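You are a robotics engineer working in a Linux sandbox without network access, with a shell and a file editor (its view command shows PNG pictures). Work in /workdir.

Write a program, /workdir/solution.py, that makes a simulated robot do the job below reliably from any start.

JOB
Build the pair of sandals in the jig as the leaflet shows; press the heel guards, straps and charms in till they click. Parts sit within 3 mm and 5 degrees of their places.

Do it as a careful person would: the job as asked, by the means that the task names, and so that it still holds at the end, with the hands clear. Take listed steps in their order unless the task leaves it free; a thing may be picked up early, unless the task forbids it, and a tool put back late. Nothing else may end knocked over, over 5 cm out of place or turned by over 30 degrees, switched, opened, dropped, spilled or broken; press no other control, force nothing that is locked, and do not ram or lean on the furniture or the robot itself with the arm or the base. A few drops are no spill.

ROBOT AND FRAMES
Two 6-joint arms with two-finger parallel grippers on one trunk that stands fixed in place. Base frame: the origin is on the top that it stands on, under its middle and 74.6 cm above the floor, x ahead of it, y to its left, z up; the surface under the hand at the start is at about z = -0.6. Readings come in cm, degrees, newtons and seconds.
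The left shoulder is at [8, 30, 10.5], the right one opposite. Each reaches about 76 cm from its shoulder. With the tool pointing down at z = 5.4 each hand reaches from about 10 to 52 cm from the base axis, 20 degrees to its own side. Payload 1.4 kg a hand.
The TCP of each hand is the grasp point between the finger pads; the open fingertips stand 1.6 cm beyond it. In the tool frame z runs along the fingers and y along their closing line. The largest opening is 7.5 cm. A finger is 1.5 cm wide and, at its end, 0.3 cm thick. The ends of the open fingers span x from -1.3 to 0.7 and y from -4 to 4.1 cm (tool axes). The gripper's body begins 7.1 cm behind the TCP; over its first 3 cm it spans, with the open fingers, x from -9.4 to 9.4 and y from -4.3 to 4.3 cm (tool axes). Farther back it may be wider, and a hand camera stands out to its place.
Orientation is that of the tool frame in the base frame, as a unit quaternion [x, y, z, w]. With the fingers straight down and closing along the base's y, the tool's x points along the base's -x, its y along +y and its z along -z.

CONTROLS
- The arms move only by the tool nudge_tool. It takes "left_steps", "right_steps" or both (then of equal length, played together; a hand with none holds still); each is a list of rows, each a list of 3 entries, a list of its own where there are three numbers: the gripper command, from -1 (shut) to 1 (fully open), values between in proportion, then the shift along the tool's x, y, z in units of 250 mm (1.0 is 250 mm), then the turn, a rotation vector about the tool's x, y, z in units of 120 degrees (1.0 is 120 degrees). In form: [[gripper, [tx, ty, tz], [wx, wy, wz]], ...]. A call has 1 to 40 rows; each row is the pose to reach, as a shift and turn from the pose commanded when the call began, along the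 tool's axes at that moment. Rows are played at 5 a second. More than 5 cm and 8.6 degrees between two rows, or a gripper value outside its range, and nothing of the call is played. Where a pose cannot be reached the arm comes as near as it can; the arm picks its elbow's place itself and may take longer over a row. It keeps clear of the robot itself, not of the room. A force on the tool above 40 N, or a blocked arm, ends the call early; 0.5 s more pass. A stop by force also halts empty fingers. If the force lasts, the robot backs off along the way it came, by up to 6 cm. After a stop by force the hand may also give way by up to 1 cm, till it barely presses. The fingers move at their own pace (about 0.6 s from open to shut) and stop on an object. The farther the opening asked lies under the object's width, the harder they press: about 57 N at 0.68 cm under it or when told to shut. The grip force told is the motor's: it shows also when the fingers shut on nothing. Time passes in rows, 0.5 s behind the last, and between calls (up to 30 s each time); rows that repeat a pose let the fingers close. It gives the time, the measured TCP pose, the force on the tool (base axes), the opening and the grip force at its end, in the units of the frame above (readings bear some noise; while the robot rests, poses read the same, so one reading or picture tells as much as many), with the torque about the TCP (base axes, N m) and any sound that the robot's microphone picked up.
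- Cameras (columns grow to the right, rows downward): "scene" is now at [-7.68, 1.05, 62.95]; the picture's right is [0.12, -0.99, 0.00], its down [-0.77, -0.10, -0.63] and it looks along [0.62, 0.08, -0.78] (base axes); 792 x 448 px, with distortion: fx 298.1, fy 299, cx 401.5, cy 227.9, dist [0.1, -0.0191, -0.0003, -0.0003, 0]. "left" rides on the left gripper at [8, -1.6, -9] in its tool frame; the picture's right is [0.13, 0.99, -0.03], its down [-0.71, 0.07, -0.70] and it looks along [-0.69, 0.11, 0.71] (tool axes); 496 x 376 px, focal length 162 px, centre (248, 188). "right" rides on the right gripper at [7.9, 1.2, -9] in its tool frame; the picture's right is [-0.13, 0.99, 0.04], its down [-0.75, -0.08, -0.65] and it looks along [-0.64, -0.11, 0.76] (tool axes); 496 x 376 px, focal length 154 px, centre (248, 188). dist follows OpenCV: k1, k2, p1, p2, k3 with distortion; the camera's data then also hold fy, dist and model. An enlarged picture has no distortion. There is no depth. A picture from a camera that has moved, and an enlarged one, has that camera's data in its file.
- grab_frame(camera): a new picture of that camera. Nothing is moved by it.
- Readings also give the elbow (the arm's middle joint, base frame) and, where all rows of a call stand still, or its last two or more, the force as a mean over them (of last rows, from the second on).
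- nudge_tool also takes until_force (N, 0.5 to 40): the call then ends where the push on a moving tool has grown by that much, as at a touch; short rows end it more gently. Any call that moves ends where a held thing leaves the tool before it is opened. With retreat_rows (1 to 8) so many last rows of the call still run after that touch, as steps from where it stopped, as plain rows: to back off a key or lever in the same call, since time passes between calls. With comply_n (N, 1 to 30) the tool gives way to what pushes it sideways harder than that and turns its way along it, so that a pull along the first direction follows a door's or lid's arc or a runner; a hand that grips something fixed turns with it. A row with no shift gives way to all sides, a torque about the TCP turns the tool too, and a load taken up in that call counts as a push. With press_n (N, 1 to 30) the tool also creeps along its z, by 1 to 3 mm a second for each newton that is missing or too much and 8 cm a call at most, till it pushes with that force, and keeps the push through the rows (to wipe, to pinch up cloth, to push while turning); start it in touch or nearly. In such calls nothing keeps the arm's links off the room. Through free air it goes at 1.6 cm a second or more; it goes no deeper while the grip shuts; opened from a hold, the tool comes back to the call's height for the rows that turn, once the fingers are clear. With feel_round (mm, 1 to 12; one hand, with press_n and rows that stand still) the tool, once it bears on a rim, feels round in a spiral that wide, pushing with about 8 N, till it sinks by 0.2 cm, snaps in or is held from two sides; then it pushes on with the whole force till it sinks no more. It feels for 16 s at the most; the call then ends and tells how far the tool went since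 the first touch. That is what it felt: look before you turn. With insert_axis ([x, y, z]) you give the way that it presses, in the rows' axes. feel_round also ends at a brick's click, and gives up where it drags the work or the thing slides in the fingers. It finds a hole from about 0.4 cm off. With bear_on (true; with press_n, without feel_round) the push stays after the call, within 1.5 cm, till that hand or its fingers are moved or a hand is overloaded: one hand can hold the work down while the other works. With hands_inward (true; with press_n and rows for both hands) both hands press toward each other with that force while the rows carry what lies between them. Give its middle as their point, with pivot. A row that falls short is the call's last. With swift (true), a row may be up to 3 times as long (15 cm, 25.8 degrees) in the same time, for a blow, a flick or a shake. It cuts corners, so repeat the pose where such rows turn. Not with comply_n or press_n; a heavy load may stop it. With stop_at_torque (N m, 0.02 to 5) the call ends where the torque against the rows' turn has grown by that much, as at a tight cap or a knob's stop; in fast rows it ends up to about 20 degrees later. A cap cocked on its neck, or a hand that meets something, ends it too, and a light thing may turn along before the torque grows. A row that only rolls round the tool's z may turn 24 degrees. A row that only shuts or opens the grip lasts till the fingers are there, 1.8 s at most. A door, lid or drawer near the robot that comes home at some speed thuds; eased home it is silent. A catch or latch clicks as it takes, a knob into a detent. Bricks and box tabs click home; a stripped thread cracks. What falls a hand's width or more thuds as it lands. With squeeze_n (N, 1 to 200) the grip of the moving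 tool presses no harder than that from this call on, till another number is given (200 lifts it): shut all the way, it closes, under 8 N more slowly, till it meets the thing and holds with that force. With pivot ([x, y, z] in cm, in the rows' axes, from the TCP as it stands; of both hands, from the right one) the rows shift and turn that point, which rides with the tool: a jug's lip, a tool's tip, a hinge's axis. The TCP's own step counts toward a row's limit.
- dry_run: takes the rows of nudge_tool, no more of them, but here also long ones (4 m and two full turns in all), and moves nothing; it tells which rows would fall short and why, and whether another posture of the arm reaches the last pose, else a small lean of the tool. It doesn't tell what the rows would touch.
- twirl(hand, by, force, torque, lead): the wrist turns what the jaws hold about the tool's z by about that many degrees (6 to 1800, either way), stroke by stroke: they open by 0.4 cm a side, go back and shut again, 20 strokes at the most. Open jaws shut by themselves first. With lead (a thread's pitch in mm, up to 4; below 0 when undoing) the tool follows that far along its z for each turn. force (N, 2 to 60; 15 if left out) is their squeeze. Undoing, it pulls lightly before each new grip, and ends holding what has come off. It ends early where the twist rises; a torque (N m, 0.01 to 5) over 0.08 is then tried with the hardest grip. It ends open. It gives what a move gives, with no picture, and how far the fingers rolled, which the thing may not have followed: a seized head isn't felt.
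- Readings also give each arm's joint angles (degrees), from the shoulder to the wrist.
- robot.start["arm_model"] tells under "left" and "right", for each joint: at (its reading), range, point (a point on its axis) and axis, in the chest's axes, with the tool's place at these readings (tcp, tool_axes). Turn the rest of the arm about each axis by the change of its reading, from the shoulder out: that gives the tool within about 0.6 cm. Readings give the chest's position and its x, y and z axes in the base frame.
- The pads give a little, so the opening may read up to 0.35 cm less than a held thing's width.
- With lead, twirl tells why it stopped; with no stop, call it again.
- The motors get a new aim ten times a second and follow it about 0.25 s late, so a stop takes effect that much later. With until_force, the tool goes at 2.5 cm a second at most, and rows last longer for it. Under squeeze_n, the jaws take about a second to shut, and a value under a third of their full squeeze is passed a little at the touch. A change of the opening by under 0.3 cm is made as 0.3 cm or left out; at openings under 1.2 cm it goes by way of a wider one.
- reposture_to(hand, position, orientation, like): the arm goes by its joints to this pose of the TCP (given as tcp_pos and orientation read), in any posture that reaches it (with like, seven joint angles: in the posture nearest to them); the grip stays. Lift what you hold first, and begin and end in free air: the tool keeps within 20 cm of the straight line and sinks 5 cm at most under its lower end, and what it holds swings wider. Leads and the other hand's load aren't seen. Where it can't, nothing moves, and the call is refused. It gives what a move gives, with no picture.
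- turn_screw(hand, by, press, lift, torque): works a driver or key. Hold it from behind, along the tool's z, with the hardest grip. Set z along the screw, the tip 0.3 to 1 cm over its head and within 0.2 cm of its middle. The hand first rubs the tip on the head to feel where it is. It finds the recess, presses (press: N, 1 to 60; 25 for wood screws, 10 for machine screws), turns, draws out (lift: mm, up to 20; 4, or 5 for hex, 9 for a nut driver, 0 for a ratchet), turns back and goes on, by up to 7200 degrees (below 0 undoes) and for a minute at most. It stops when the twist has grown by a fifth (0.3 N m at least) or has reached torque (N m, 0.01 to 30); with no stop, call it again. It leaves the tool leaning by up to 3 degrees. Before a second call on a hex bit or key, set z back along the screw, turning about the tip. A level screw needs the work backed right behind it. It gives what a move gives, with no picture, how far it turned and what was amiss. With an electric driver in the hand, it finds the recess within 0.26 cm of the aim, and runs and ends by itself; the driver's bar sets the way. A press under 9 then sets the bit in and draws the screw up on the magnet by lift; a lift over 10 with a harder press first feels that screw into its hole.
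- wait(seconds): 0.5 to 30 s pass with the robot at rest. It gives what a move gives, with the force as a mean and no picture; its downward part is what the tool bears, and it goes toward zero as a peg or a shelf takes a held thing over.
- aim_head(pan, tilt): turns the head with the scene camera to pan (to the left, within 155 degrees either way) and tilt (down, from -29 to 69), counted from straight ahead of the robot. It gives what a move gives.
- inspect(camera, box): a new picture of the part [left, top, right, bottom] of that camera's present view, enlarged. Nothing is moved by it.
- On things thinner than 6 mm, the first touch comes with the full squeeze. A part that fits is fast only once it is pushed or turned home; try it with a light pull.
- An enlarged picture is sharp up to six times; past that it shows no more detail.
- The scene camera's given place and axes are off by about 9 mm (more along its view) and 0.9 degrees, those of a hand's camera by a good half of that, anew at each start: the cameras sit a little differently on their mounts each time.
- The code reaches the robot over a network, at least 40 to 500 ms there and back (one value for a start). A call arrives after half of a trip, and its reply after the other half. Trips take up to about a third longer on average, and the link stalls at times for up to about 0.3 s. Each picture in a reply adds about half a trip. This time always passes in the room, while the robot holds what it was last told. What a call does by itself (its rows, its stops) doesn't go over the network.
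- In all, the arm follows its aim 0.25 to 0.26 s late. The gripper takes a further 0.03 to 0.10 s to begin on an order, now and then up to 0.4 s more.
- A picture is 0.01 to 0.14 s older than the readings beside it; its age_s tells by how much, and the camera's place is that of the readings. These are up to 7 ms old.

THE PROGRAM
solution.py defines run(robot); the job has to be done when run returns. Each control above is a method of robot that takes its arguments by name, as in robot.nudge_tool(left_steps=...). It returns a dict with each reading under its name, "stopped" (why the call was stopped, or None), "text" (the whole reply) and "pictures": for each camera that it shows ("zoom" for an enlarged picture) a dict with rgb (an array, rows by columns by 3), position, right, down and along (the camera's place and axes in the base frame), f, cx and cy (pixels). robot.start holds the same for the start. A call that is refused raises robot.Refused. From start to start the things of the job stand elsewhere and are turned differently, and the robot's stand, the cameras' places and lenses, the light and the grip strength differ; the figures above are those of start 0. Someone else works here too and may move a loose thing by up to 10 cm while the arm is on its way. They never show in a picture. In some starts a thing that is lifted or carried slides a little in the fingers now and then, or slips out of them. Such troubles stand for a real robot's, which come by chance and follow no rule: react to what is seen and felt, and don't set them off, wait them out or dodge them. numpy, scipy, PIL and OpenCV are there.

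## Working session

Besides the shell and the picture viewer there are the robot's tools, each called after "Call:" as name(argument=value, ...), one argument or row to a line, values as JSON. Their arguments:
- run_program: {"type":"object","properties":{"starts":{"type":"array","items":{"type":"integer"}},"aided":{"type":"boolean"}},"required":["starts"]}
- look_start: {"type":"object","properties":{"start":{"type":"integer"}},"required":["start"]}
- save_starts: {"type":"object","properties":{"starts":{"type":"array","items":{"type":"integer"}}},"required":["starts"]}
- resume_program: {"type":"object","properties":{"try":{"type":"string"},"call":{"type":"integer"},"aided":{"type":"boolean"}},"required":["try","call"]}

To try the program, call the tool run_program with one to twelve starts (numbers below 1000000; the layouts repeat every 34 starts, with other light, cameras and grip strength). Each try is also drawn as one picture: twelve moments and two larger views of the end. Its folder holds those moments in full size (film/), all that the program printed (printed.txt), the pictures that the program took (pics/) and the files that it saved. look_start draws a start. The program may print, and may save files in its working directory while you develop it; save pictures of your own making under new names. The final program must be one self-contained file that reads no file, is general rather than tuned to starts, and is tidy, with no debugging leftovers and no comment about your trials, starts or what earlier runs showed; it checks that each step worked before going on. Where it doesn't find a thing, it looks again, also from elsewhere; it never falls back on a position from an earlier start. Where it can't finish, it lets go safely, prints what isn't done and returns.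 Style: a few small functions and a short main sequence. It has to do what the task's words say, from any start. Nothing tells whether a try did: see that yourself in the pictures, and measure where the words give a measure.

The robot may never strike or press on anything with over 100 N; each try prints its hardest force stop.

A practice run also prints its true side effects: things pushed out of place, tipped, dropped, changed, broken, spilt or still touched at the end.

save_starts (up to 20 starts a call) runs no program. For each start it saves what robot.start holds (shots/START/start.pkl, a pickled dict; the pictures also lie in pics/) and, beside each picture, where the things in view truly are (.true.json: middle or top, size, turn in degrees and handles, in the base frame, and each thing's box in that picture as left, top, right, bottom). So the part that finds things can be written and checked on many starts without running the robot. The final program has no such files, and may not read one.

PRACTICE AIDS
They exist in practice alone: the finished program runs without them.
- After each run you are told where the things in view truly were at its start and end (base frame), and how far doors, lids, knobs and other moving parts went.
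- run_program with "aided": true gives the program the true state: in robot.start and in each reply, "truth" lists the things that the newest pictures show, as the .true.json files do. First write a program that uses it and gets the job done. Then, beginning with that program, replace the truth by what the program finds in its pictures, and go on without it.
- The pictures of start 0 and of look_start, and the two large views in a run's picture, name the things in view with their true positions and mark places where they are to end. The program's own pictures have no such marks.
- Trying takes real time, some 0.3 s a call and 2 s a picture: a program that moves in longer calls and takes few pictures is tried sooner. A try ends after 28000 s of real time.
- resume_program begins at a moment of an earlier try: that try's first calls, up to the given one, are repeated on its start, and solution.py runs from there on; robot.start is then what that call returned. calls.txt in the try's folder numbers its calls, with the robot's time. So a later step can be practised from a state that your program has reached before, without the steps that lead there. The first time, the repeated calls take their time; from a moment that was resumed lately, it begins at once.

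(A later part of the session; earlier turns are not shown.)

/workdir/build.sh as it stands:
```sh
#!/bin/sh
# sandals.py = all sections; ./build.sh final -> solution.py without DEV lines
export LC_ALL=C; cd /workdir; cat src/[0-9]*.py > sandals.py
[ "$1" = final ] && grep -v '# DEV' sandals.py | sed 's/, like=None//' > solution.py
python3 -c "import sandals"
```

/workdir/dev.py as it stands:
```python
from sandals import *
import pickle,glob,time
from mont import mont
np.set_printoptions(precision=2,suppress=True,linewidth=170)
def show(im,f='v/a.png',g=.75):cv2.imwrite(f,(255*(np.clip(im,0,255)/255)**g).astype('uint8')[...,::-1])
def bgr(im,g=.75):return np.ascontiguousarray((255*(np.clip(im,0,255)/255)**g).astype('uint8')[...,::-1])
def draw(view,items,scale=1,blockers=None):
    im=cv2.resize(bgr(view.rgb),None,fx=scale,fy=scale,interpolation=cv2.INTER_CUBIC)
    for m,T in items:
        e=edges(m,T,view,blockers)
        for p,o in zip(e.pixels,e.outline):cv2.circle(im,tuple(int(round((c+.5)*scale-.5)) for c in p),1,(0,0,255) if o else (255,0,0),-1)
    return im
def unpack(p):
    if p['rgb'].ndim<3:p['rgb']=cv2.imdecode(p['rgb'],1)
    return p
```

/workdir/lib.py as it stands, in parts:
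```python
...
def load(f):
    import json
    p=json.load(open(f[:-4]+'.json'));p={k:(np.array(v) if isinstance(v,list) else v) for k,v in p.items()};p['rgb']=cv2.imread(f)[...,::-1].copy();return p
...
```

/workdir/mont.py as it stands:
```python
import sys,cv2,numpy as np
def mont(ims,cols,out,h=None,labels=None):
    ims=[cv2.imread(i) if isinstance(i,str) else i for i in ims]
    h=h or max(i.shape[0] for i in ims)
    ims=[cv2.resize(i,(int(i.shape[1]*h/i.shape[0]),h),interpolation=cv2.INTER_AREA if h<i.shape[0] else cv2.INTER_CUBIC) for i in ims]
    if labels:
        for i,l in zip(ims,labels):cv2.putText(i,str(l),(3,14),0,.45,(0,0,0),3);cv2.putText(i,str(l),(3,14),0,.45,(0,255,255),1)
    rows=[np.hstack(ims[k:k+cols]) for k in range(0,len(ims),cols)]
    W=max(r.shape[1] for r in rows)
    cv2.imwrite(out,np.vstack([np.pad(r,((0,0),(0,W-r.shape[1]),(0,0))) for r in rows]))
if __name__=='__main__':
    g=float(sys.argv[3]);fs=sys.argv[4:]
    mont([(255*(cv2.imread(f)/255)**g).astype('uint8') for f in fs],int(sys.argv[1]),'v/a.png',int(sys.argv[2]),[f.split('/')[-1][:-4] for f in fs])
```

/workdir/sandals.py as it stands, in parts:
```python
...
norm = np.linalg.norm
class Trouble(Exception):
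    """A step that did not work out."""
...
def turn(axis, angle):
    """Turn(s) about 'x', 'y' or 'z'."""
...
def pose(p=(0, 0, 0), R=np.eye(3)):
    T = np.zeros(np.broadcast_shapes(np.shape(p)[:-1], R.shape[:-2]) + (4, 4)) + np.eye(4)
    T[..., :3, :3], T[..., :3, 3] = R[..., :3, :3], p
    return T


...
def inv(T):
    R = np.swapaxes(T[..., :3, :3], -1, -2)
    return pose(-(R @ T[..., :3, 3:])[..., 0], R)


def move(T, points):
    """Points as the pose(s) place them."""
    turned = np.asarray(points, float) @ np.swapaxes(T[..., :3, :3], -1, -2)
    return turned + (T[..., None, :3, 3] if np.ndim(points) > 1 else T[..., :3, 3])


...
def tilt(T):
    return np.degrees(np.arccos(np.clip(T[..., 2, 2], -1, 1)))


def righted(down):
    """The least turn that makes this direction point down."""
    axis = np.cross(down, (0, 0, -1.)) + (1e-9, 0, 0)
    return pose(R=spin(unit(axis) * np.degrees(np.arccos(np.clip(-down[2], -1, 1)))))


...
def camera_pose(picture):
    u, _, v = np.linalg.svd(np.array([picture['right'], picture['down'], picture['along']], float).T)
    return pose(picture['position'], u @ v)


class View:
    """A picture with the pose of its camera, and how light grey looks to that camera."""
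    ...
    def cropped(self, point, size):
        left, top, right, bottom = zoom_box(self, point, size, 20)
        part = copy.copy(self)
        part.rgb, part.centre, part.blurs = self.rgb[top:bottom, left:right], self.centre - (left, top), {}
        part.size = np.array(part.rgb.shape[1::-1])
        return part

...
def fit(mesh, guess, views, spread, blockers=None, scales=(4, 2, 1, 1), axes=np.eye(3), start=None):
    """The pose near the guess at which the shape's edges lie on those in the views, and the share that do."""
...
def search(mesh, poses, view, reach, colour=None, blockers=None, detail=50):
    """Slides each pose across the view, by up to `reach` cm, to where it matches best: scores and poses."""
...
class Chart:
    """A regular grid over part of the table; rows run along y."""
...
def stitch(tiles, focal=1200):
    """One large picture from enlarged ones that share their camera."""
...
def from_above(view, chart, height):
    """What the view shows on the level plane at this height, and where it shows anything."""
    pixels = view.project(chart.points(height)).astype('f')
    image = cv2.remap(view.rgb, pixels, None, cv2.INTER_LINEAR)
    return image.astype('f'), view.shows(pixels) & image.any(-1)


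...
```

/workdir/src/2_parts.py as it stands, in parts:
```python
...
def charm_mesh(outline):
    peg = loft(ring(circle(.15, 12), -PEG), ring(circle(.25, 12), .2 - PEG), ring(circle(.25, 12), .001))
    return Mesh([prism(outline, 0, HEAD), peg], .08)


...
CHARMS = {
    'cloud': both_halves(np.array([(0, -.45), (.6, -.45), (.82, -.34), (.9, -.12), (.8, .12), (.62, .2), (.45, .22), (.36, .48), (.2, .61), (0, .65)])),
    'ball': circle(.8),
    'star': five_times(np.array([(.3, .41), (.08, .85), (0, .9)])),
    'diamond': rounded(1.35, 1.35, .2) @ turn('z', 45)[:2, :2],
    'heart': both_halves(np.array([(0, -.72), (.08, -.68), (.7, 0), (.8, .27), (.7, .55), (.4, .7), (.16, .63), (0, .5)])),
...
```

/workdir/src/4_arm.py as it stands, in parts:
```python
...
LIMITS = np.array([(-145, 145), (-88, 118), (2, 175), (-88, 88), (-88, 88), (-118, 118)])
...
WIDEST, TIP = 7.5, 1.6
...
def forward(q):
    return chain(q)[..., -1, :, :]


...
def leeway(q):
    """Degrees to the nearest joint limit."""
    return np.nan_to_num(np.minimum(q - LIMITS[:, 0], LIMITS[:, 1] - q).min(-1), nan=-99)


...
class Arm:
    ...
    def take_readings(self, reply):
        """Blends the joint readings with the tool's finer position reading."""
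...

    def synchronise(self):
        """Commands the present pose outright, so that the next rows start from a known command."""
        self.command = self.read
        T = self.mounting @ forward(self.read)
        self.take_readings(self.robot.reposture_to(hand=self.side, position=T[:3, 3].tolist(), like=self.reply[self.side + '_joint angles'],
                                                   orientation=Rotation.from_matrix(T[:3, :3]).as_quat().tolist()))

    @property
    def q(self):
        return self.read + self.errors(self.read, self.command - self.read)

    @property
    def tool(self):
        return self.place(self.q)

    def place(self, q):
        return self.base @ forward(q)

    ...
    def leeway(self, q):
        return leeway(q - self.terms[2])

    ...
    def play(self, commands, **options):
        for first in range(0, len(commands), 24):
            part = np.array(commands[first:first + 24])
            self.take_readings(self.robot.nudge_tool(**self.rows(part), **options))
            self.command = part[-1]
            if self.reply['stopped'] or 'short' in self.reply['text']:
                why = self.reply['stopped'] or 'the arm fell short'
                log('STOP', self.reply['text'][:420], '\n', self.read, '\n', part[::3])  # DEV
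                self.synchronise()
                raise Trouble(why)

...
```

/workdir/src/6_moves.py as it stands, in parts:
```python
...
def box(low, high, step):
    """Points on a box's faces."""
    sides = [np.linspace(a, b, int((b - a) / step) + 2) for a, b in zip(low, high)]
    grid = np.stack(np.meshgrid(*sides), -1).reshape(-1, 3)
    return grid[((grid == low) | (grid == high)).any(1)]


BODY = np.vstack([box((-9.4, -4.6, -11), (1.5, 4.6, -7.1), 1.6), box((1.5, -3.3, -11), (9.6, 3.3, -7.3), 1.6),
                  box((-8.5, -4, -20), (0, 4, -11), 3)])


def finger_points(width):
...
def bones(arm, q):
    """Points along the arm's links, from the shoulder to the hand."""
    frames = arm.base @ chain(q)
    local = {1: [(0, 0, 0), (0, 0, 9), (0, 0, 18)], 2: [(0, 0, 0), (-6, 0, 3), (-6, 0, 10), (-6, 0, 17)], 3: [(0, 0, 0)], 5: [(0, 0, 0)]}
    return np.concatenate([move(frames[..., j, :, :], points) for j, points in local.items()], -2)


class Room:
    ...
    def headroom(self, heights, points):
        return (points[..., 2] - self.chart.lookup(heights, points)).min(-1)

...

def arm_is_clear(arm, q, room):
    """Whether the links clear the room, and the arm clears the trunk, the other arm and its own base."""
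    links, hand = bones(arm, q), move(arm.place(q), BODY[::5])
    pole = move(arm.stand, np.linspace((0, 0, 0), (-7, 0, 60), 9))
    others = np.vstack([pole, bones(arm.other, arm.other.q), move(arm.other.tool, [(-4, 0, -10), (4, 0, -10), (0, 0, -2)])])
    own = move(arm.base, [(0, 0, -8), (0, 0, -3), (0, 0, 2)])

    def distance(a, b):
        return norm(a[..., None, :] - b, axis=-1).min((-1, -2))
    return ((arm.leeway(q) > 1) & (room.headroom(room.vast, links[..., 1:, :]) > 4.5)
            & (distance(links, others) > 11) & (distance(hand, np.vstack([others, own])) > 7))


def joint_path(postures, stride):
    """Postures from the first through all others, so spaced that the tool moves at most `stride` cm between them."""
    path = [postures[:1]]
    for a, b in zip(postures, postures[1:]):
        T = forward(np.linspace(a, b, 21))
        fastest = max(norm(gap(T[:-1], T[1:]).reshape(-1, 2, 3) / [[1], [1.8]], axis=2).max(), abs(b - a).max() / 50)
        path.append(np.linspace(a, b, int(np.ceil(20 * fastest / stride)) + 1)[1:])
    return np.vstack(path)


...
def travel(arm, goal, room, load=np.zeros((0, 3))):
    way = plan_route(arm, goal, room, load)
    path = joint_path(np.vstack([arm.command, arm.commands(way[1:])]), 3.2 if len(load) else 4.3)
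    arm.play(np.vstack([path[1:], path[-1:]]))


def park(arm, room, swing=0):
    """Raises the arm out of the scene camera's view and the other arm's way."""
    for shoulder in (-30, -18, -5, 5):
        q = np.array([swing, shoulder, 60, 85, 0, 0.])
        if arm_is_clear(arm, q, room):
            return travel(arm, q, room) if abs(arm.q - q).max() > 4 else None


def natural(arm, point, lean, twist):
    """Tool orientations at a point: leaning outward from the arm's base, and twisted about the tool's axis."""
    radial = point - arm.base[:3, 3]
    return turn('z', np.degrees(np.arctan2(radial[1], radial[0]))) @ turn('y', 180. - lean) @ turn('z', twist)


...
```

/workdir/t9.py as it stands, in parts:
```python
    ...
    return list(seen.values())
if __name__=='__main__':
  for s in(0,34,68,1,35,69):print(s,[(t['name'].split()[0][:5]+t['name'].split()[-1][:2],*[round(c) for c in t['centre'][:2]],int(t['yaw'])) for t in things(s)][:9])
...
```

Call:
run_program(
  starts=[13],
  aided=true,
)

```text
start 13: the program crashed; ended at 176 s after 114 calls; force stops 0; side effects: none; picture: runs/020_start13/film.png
truly, at the start (base frame, cm): left-foot sandal sole middle [21.7, -11.1, 0.2], turned 72.0 degrees; round heel cushion middle [14.7, 22.4, -0.5], turned 13.0 degrees; square toe cushion middle [30.0, -2.2, -0.5], turned -127.0 degrees; left-foot footbed middle [21.7, 50.5, -0.4], turned -88.0 degrees; right-foot sandal sole middle [26.1, 67.8, 0.2], turned -157.0 degrees; round heel cushion middle [16.1, 32.8, -0.5], turned 33.0 degrees; right-foot footbed middle [40.7, -5.8, -0.4], turned -85.0 degrees; orange heel guard middle [13.7, 9.9, 0.2], turned -93.0 degrees; orange sandal strap middle [26.4, -25.5, 1.4], turned -175.0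 degrees; yellow star charm middle [40.7, 8.7, -0.2], turned 36.0 degrees; blue ball charm middle [57.7, 22.5, -0.2], turned 24.0 degrees; white cloud charm middle [18.8, 49.8, 0.6], turned 130.0 degrees; teal heel guard middle [12.4, 43.5, 0.2], turned 72.0 degrees; teal sandal strap middle [40.8, 43.2, 1.4], turned -128.0 degrees; purple flower charm middle [31.2, 44.9, -0.2], turned -29.0 degrees; red heart charm middle [36.2, 18.4, 0.2], turned 146.0 degrees
truly, at the end (base frame, cm): left-foot sandal sole middle [21.7, -11.1, 0.2], turned 72.0 degrees; round heel cushion middle [14.7, 22.4, -0.5], turned 13.0 degrees; square toe cushion middle [30.0, -2.2, -0.5], turned -127.0 degrees; left-foot footbed middle [21.7, 50.5, -0.4], turned -88.0 degrees; right-foot sandal sole middle [26.1, 67.8, 0.2], turned -157.0 degrees; round heel cushion middle [16.1, 32.8, -0.5], turned 33.0 degrees; square toe cushion middle [21.2, 39.9, -0.5], turned 97.0 degrees; right-foot footbed middle [40.7, -5.8, -0.4], turned -85.0 degrees; orange heel guard middle [13.7, 9.9, 0.2], turned -93.0 degrees; orange sandal strap middle [26.4, -25.5, 1.4], turned -175.0 degrees; yellow star charm middle [40.7, 8.7, -0.2], turned 36.0 degrees; white cloud charm middle [18.8, 49.8, 0.6], turned 130.0 degrees; teal heel guard middle [12.4, 43.5, 0.2], turned 72.0 degrees; teal sandal strap middle [40.8, 43.2, 1.4], turned -128.0 degrees; purple flower charm middle [31.2, 44.9, -0.2], turned -29.0 degrees; red heart charm middle [36.2, 18.4, 0.2], turned 146.0 degrees
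Traceback (most recent call last):
  File "solution.py", line 24, in run
    calibrate(a,room)
    ~~~~~~~~~^^^^^^^^
  File "/workdir/sandals.py", line 887, in calibrate
    travel(arm, visited[-1], room)
    ~~~~~~^^^^^^^^^^^^^^^^^^^^^^^^
  File "/workdir/sandals.py", line 823, in travel
    arm.play(np.vstack([path[1:], path[-1:]]))
    ~~~~~~~~^^^^^^^^^^^^^^^^^^^^^^^^^^^^^^^^^^
  File "/workdir/sandals.py", line 603, in play
    self.synchronise()
    ~~~~~~~~~~~~~~~~^^
  File "/workdir/sandals.py", line 560, in synchronise
    self.take_readings(self.robot.reposture_to(hand=self.side, position=T[:3, 3].tolist(), like=self.reply[self.side + '_joint angles'],
                       ~~~~~~~~~~~~~~~~~~~~~~~^^^^^^^^^^^^^^^^^^^^^^^^^^^^^^^^^^^^^^^^^^^^^^^^^^^^^^^^^^^^^^^^^^^^^^^^^^^^^^^^^^^^^^^^^^
Refused: it found no way there; nothing moved
```

```bash
cd /workdir && grep -A14 STOP runs/020_start13/log.txt | cut -c1-450 | head -40
```

```text
STOP time_s: 38.6
left_tcp_pos: [25.13, 21.97, 11.39]
left_orientation: [0.22, 0.919, -0.055, 0.323]
left_contact_force: [2.4, 0.0, 4.1]
left_torque: [0.02, 0.13, -0.06]
left_grip_width: 7.49
left_gripper_force: 0.1
left_joint angles: [23.8, -42.3, 0.0, 139.3, 44.6, 90.4, -3.3]
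left_elbow: [-8.4, 36.4, 30.01]
left hand out of reach, approached as far as the arm can: row 21 (row 21: the arm would meet the robot's body; sho 
 [-23.79 -42.27 139.34  44.62  -0.4    3.3 ] 
 [[ 31.25 -51.1  150.09  50.01  29.12 -50.33]
 [ 19.57 -43.26 136.48  56.7   22.67 -38.71]
 [  7.88 -35.42 122.87  63.38  16.23 -27.1 ]
 [ -3.8  -27.58 109.26  70.07   9.78 -15.49]
--
STOP time_s: 142.9
left_tcp_pos: [47.36, 18.99, 9.32]
left_orientation: [0.168, 0.98, -0.009, 0.107]
left_contact_force: [-4.7, 2.5, -2.5]
left_torque: [-0.01, -0.02, -0.04]
left_grip_width: 7.49
left_gripper_force: 0.1
left_joint angles: [15.4, 34.1, 0.0, 66.5, 67.2, 90.2, -4.1]
left_elbow: [22.2, 25.52, 32.4]
right_tcp_pos: [29.35, 13.54, 14.86]
right_orientation: [-0.495, 0.822, 0.149, 0.241]
right_contact_force: [-0.3 
 [61.57 29.88 64.67 52.57 -0.77 -0.39] 
 [[ -3.89 -30.18  61.58  83.55  -3.02  -1.36]
 [  7.04 -20.11  62.28  78.2   -2.54  -1.15]
--
STOP time_s: 158.4
left_tcp_pos: [47.37, 18.99, 9.32]
left_orientation: [0.168, 0.98, -0.009, 0.107]
left_contact_force: [-5.0, 1.5, -1.4]
left_torque: [0.04, -0.05, -0.01]
left_grip_width: 7.49
left_gripper_force: 0.0
left_joint angles: [15.4, 34.1, 0.0, 66.5, 67.2, 90.2, -4.1]
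```

```bash
cd /workdir && grep -A18 -m1 STOP runs/020_start13/log.txt | tail -n 9; grep -v "^left\|^right\|^ \[" runs/020_start13/log.txt | cut -c1-120 | head -30; python3 - <<'E'
from dev import *
f=open('runs/020_start13/kept.pkl','rb')
while 1:
    d=pickle.load(f)
    if d['tag']=='whole':print(d['stand'],d['q']);cv2.imwrite('v/a.png',bgr(unpack(d['pictures']['scene'])['rgb']));break
E
```

```text
 [-23.79 -42.27 139.34  44.62  -0.4    3.3 ] 
 [[ 31.25 -51.1  150.09  50.01  29.12 -50.33]
 [ 19.57 -43.26 136.48  56.7   22.67 -38.71]
 [  7.88 -35.42 122.87  63.38  16.23 -27.1 ]
 [ -3.8  -27.58 109.26  70.07   9.78 -15.49]
 [-15.48 -19.74  95.65  76.76   3.34  -3.87]
 [-23.27 -20.09  97.13  73.84  -0.79   3.87]
 [-23.27 -36.81 128.78  51.72  -0.26   3.87]
 [-23.27 -47.97 149.87  36.97   0.09   3.87]]
overview 0.82 [-1.11  1.52 -2.11  0.03 -0.2   0.65] [134.5 127.  135.5]
jig left 0.91 [-0.25  0.98 -0.88 -3.9   1.52 -3.89]
jig left 0.86 [0.16 0.49 0.17 1.08 0.93 0.76]
jig left 0.86 [ 0.02  0.02 -0.17 -0.86  0.01  0.44]
STOP time_s: 38.6
jig left 0.89 [ 0.16  0.01  0.07 -0.32 -0.41 -0.24]
jig left 0.8 [ 0.62 -0.21 -0.2  -0.27 -0.8   0.2 ]
jig left 0.82 [-0.04  0.03 -0.    0.36  0.2  -0.14]
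jig left 0.88 [ 0.11 -0.25 -0.01  0.11  0.05 -0.09]
jig left 0.83 [ 0.04 -0.03 -0.08  0.48 -0.21  0.05]
jig left 0.78 [-0.13  0.13  0.03  0.02  0.24  0.21]
jig left 0.91 [ 0.03 -0.1  -0.05 -0.32 -0.02 -0.23]
calibrated left [1.31 1.75 1.31 1.24 1.22 1.61] [144.25 141.5  156.  ] 
STOP time_s: 142.9
jig right 0.77 [-0.55  0.63  2.11  0.67  2.31  1.76]
jig right 0.88 [ 0.09 -1.04 -0.57 -0.46  0.77  0.01]
STOP time_s: 158.4
jig right 0.92 [ 0.13  0.17  0.01 -0.4  -0.17  0.05]
jig right 0.66 [ 0.14 -0.09  0.07 -0.05 -0.01  0.18]
STOP time_s: 169.4
jig right 0.85 [-0.1  -0.07  0.03 -0.12 -0.08  0.24]
STOP time_s: 175.3
[[ -0.    -1.     0.    23.5 ]
 [  1.    -0.     0.   -32.75]
 [  0.     0.     1.     0.48]
 [  0.     0.     0.     1.  ]] [array([ -7.69, -29.58,  59.22,  85.12,  -6.1 ,  -2.98]), array([ -3.89, -30.23,  61.58,  83.99,  -3.01,  -1.36])]
```

View /workdir/v/a.png

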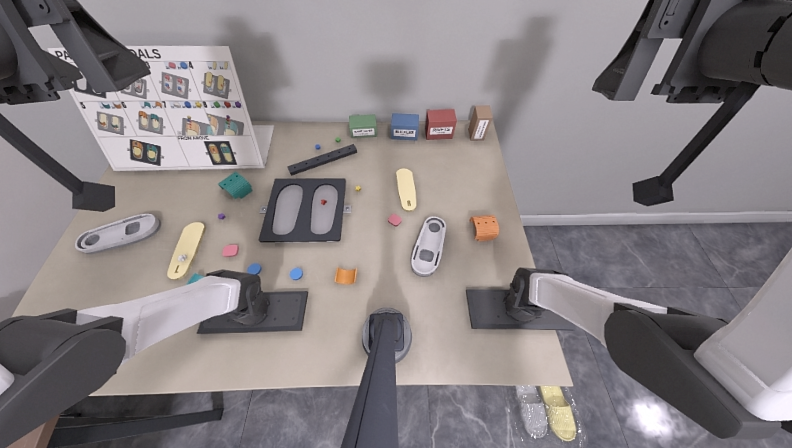

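```bash
cd /workdir && python3 - <<'E'
p='src/6_moves.py';s=open(p).read()
a=s.index("def arm_is_clear");b=s.index("def joint_path")
s=s[:a]+'''def arm_is_clear(arm, q, room):
    """Whether the links clear the room, and the arm clears the trunk, the other arm and its own shoulder."""
    links, hand = bones(arm, q), move(arm.place(q), BODY_CORNERS)
    pole = move(arm.stand, np.linspace((0, 0, 0), (-7, 0, 60), 13))
    others = np.vstack([pole, bones(arm.other, arm.other.q), move(arm.other.tool, [(-4, 0, -10), (4, 0, -10), (0, 0, -2)])])

    def distance(a, b):
        return norm(a[..., None, :] - b[..., None, :, :], axis=-1).min((-1, -2))
    wrist = move(inv(arm.base), links[..., -1:, :])[..., 0, :2]
    return ((arm.leeway(q) > 1) & (room.headroom(room.vast, links[..., 1:, :]) > 4.5) & (norm(wrist, axis=-1) > 6)
            & (distance(links, others) > 11) & (distance(hand, others) > 7) & (distance(hand, links[..., :2, :]) > 6.5)
            & (distance(hand, move(arm.base, [(0, 0, -8), (0, 0, -4)])) > 7))


'''+s[b:]
s=s.replace('''                  box((-8.5, -4, -20), (0, 4, -11), 3)])
''','''                  box((-8.5, -4, -20), (0, 4, -11), 3)])
BODY_CORNERS = np.vstack([box((-9.4, -4.6, -11), (9.6, 4.6, -7.1), 6), box((-8.5, -4, -20), (0, 4, -19), 9)])
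''')
a=s.index("def park");b=s.index("def natural")
s=s[:a]+'''def park(arm, room, swing=0):
    """Raises the arm out of the scene camera's view and the other arm's way."""
    for turned, shoulder in itertools.product((swing, swing - 20, swing + 20), (-30, -18, -5, 5)):
        q = np.array([turned, shoulder, 55 - .8 * shoulder, 75, 0, 0])
        if arm_is_clear(arm, q, room) and room.headroom(room.wide, move(arm.place(q), np.vstack([BODY, (0, 0, TIP)]))) > 2:
            return travel(arm, q, room) if abs(arm.q - q).max() > 4 else None
    raise Trouble('no room to park the %s arm' % arm.side)


'''+s[b:]
open(p,'w').write(s)
p='src/4_arm.py';s=open(p).read()
a=s.index("    def synchronise");b=s.index("    @property\n    def q")
s=s[:a]+'''    def synchronise(self):
        """Commands the present pose outright, so that the next rows start from a known command."""
        self.command = self.read
        for back in (0, .5, 2):
            target = self.read.clip(LIMITS[:, 0] + back, LIMITS[:, 1] - back) - (0, 0, back, 0, 0, 0)
            T = self.mounting @ forward(target)
            try:
                self.take_readings(self.robot.reposture_to(
                    hand=self.side, position=T[:3, 3].tolist(), like=self.reply[self.side + '_joint angles'],
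                    orientation=Rotation.from_matrix(T[:3, :3]).as_quat().tolist()))
            except self.robot.Refused:
                continue
            self.command = target
            return

'''+s[b:]
s=s.replace("self.reply['text'][:420], '\\n', self.read, '\\n', part[::3])","self.reply['stopped'], self.reply['text'][-260:].replace('\\n', ' '), self.read, part[-1])")
open(p,'w').write(s)
E
./build.sh; cat >> dev.py <<'E'
def load(run):
    out=[];f=open(run+'/kept.pkl','rb')
    while 1:
        try:out.append(pickle.load(f))
        except EOFError:return out
SURVEYS=sorted(glob.glob('runs/018_start*'),key=lambda r:int(r.split('start')[1]))
def survey_of(run):
    D=load(run);w=[d for d in D if d['tag']=='whole'][0]
    pic=stitch([unpack(d['pictures']['zoom']) for d in D if d['tag']=='tile'])
    v=View(pic,w['T'],w['white']);G=v.T@inv(camera_pose(w['pictures']['scene']))
    return v,w,G
def handview(d):return View(unpack(d['pictures']['zoom']),d['T'],d['white'])
E
python3 - <<'E'
from dev import *
ims=[]
for r in['runs/018_start24','runs/018_start5']:
    v,w,G=survey_of(r);ch=Chart((-64,-46),(64,40),.1);im,sh=from_above(v,ch,0);ims.append(bgr((im/v.white*170)[::-1]))
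    for t in w['truth'][:0]:print(t)
cv2.imwrite('v/a.png',np.vstack(ims))
E
```

```text
(no output)
```

View /workdir/v/a.png

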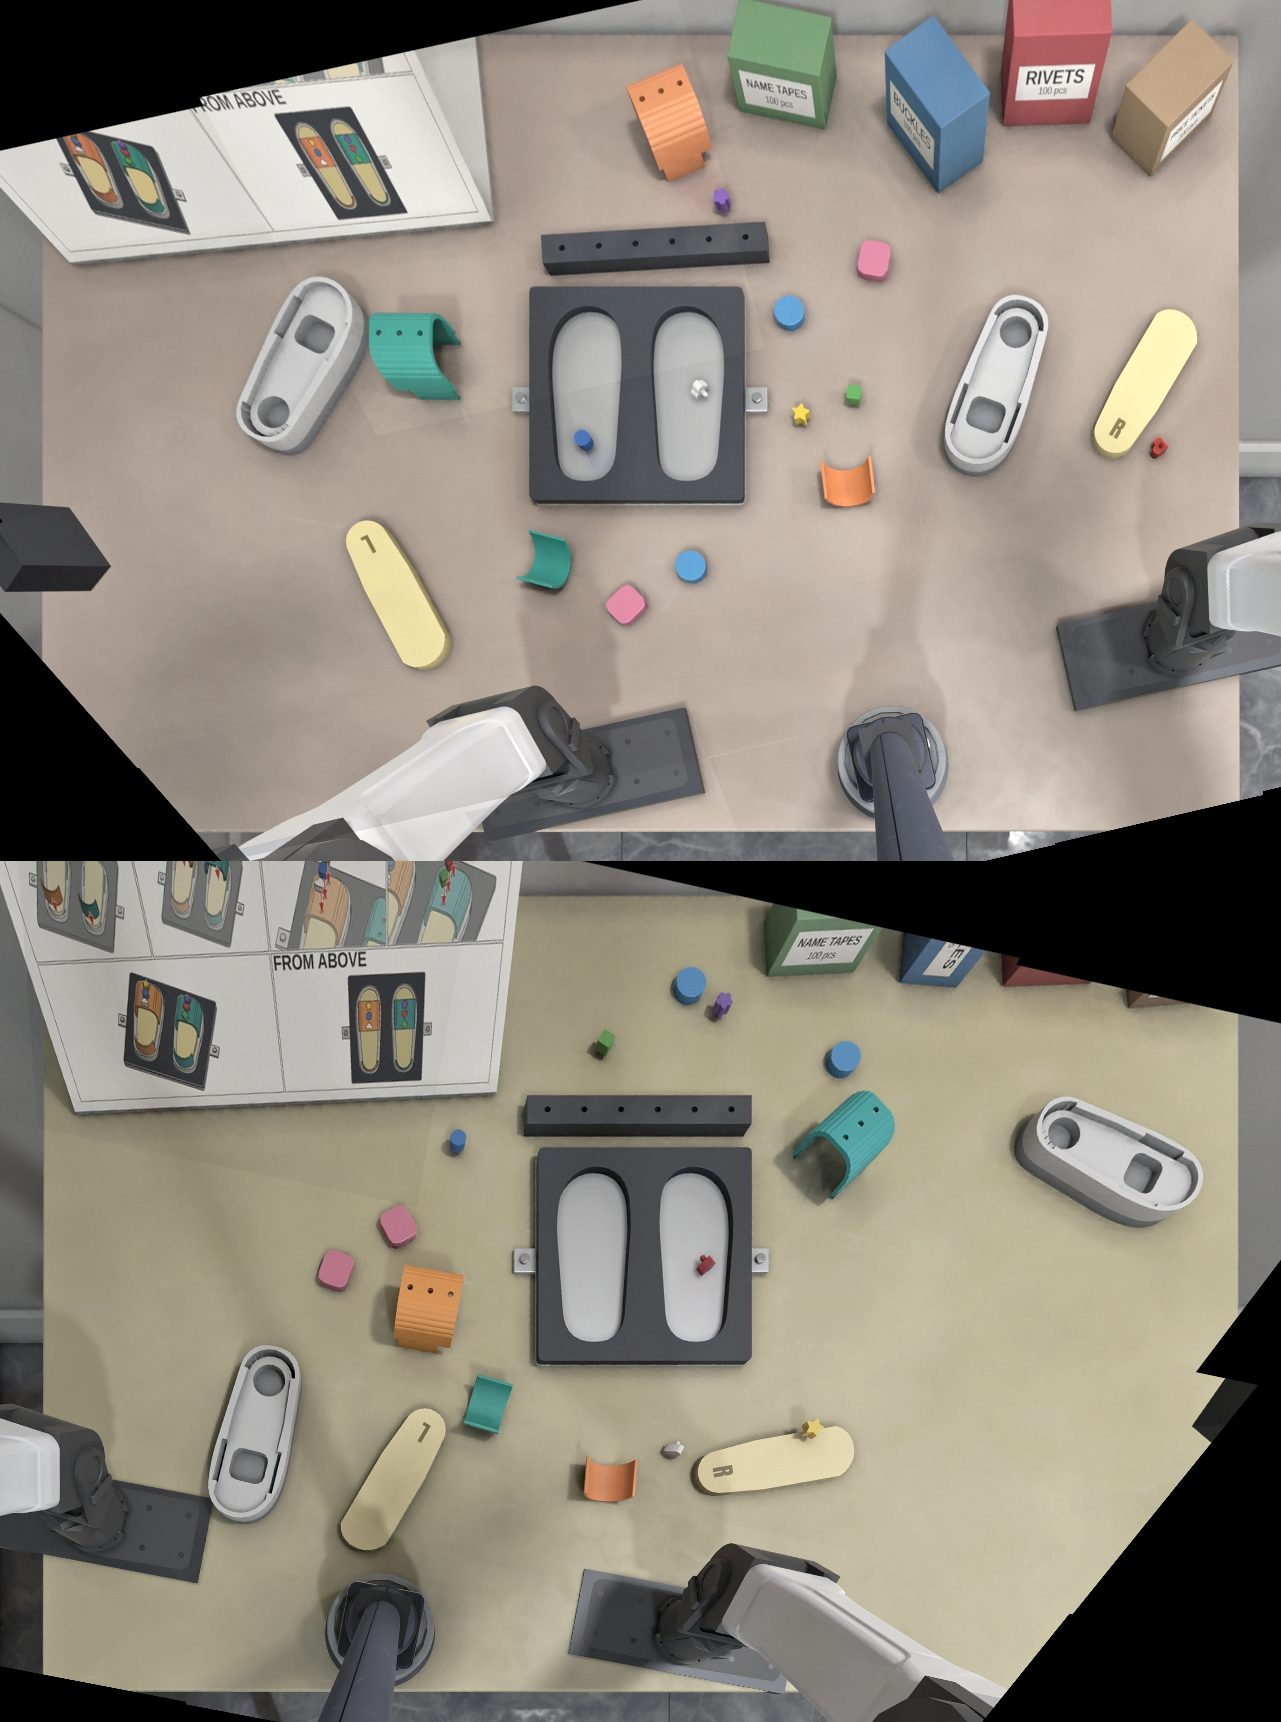

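```bash
cd /workdir && cat > t16.py <<'E'
from dev import *
import collections
C=collections.defaultdict(list)
for r in SURVEYS+['runs/020_start13']:
    for d in load(r):
        if d['tag']=='hand' and d['note']:
            n=d['note'][0];n={'red':'heart','green':'diamond'}.get(n,n.split()[-2] if 'charm' in n else n.split()[-1] if 'cushion' not in n else n.split()[0])
            d['run']=r.split('start')[1];C[n].append(d)
pickle.dump(dict(C),open('closeups.pkl','wb'));print({k:len(v) for k,v in C.items()})
ims=[]
for n in('cloud','heart','diamond','flower','star','ball'):
    for d in C[n][:16]:
        v=handview(d);ims.append(bgr(v.cropped(d['note'][1],3.2).rgb/v.white*190))
mont([cv2.resize(i,(160,160),interpolation=cv2.INTER_AREA) for i in ims],12,'v/a.png')
E
python3 t16.py
```

```text
{'star': 20, 'cloud': 20, 'guard': 38, 'flower': 20, 'round': 22, 'diamond': 20, 'rack': 40, 'ball': 20, 'square': 18, 'heart': 16}
```

View /workdir/v/a.png

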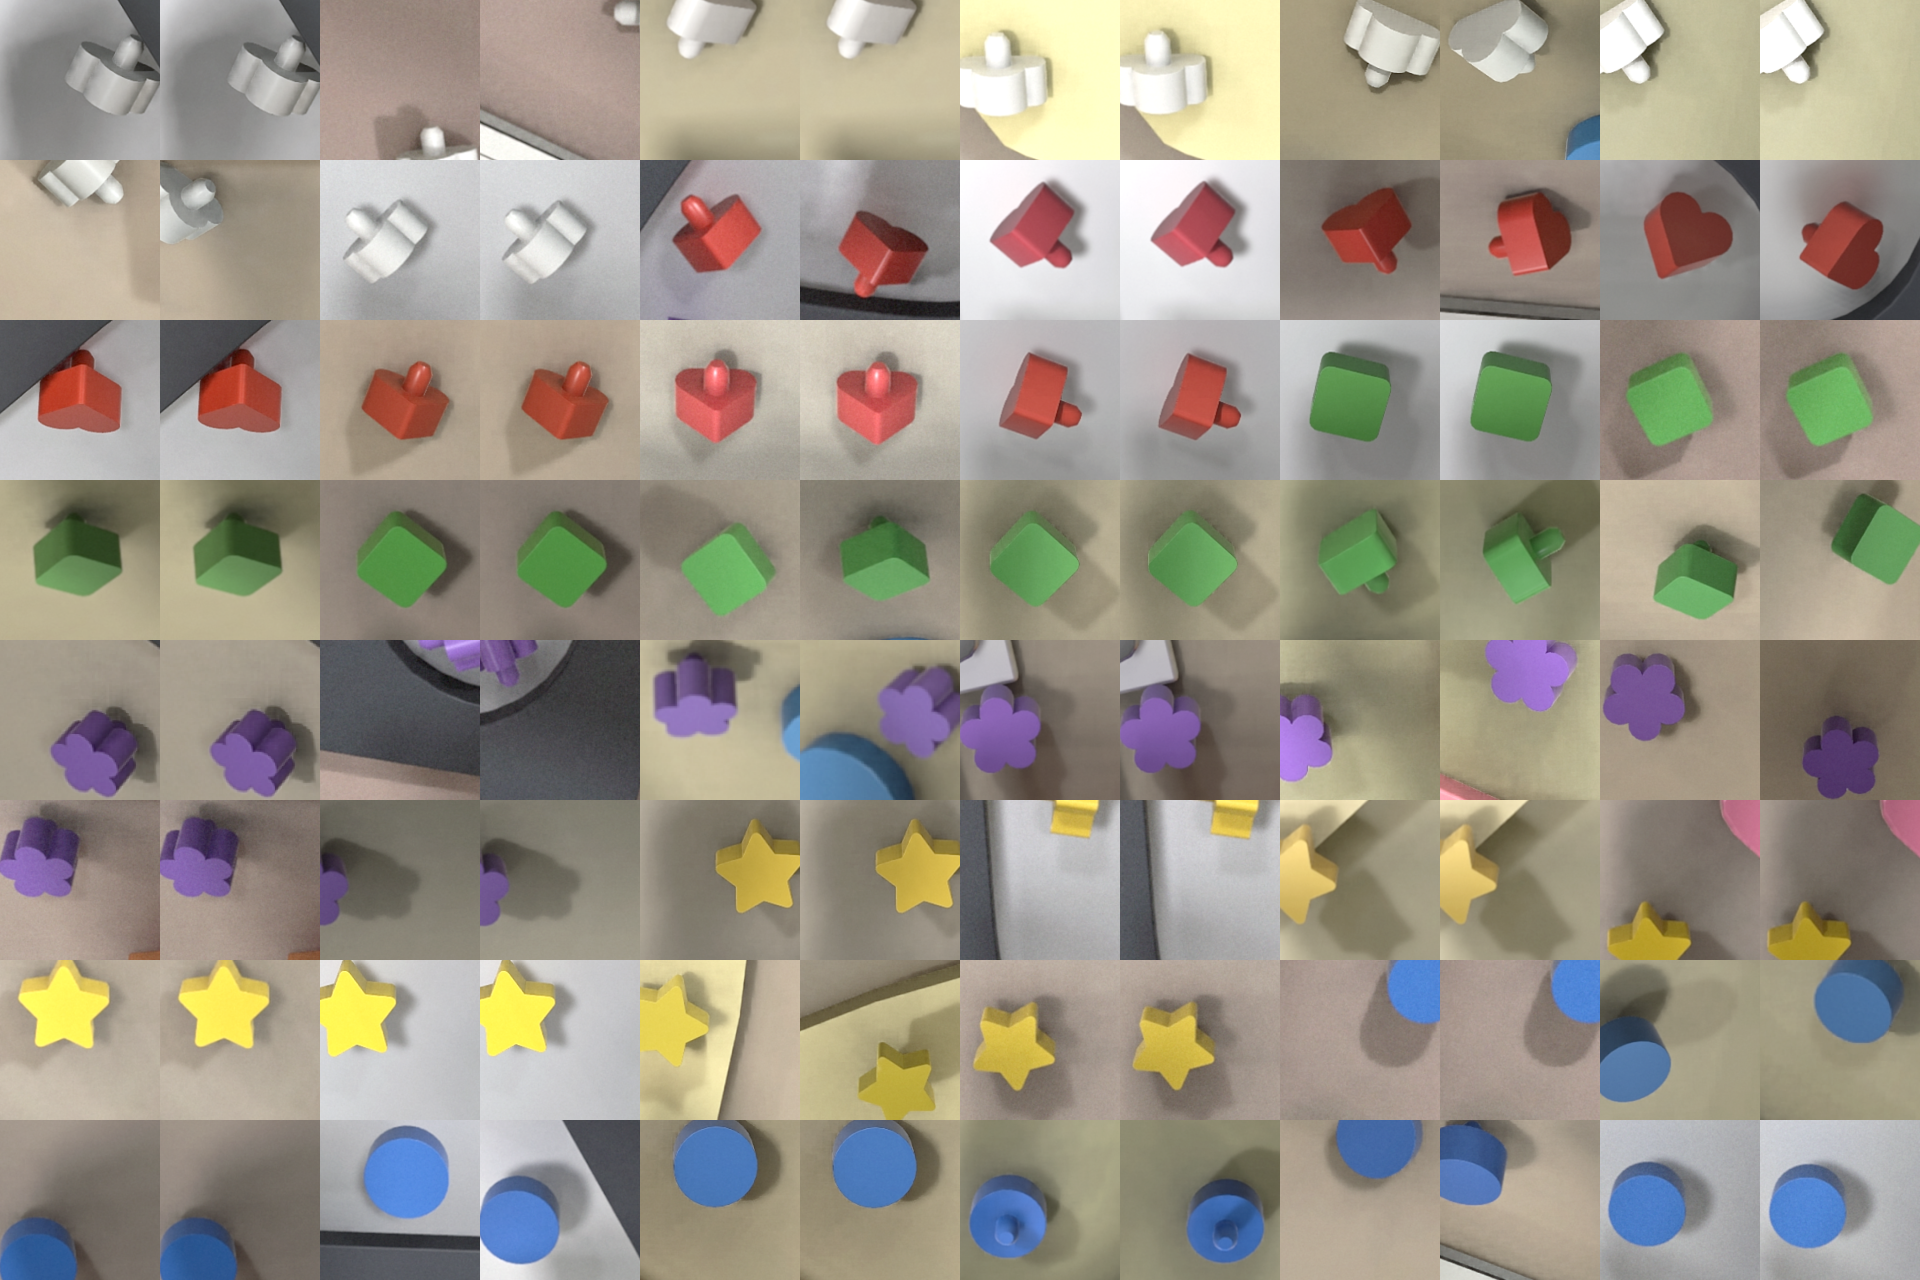

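```bash
cd /workdir && cat >> src/2_parts.py <<'E'


def stable_rests(mesh, symmetry):
    """Directions, in a shape's own frame, that may point down while it lies at rest."""
    planes = ConvexHull(mesh.hull).equations
    normals, depths = planes[:, :3], -planes @ (*mesh.middle, 1)
    feet = mesh.middle + normals * depths[:, None]
    stable = ((feet @ normals.T + planes[:, 3]).max(1) < .02) & (depths < 1.8 * depths.min() + .1)
    rests = []
    for normal in normals[stable][np.argsort(depths[stable])]:
        if all((symmetry[:, :3, :3] @ normal @ rest).max() < .9 for rest in rests):
            rests.append(normal)
    return rests


def orientations(rests, symmetry, step):
    """Turns that lay a shape on each of these rests at all headings, leaving out look-alikes."""
    turns = []
    for rest in rests:
        alike = (symmetry[:, :3, :3] @ rest @ rest > .999).sum()
        turns += list(turn('z', np.arange(0, 360 / alike, step)) @ righted(rest))
    return np.array(turns)


def folds(count):
    return turn('z', np.arange(count) * 360 / count)
E
./build.sh; cat > t17.py <<'E'
from dev import *
import sys
C=pickle.load(open('closeups.pkl','rb'))
K={'cloud':('white',1),'ball':('blue',36),'star':('yellow',5),'diamond':('green',4),'heart':('red',1),'flower':('purple',5)}
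def locate(mesh,O,v,p,colour,reach=2.2):
    poses=pose(p)@O@pose(-mesh.middle)
    sc,P=search(mesh,poses,v,reach,colour)
    out=[]
    for i in np.argsort(-sc)[:4]:
        T,s=fit(mesh,P[i],[v],(.6,.6,.6,12,12,15),scales=(3,2,1.5,1))
        s2=search(mesh,[T],v,.05,colour)[0][0]
        out.append((s2,s,sc[i],T))
    return max(out,key=lambda o:o[0]+o[1]*.5)
if __name__=='__main__':
  R={};ims=[]
  for n,(col,f) in K.items():
    m=charm_mesh(CHARMS[n]);rs=stable_rests(m,folds(f));O=orientations(rs,folds(f),20);print(n,len(O),np.array(rs).round(1).tolist());R[n]=[];t=time.time()
    for k,d in enumerate(C[n]):
        v=handview(d);s2,s,sc,T=locate(m,O,v,d['note'][1],col);R[n].append((T,s))
        if k%2==0 and k<20:
            c=v.cropped(move(T,m.middle),2.6);im=draw(c,[(m,T)],150/c.size[0]);im=cv2.resize(im,(150,150));cv2.putText(im,'%.2f %.2f %d'%(s2,s,tilt(T)),(2,12),0,.42,(0,0,0),1);ims.append(im)
    while len(ims)%10:ims.append(ims[-1]*0)
    print((time.time()-t)/len(C[n]))
  pickle.dump(R,open('charmposes.pkl','wb'));mont(ims,10,'v/a.png')
E
python3 t17.py
```

```text
cloud 234 [[-0.5, 0.6, -0.6], [0.5, 0.6, -0.6], [-0.6, 0.8, 0.0], [0.6, 0.8, 0.0], [-0.0, -0.9, -0.4], [-0.2, 1.0, -0.0], [0.0, -1.0, -0.0], [-0.6, -0.2, -0.8], [0.6, -0.2, -0.8], [0.0, 0.0, 1.0], [0.0, 0.0, -1.0], [-0.9, -0.3, -0.0], [0.9, -0.3, -0.0]]
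0.38697023391723634
ball 38 [[-0.5, -0.5, -0.7], [-0.0, -0.0, 1.0], [-0.0, -0.0, -1.0], [-0.9, -0.5, 0.0]]
0.27558581829071044
star 44 [[0.4, 0.6, -0.7], [0.6, 0.8, 0.0], [-0.0, -0.0, -1.0], [0.0, 0.0, 1.0]]
0.22640156745910645
diamond 82 [[-0.5, 0.5, -0.7], [0.0, 0.6, -0.8], [-0.7, 0.7, 0.0], [-0.0, 0.0, 1.0], [0.0, 0.0, -1.0], [-1.0, -0.0, 0.0]]
0.27654476165771485
heart 270 [[0.6, -0.6, -0.5], [-0.6, -0.6, -0.5], [-0.7, -0.7, -0.0], [0.7, -0.7, -0.0], [-0.2, -0.7, -0.7], [0.0, 0.7, -0.7], [-0.6, 0.2, -0.8], [0.6, 0.2, -0.8], [-0.0, -0.0, 1.0], [-0.0, -0.0, -1.0], [-0.0, 1.0, 0.0], [-0.4, 0.9, -0.0], [0.4, 0.9, 0.0], [-0.9, 0.3, 0.0], [0.9, 0.3, 0.0]]
0.4220461845397949
flower 44 [[0.4, 0.6, -0.7], [-0.6, 0.8, -0.0], [-0.0, -0.0, 1.0], [0.0, 0.0, -1.0]]
0.28007978200912476
```

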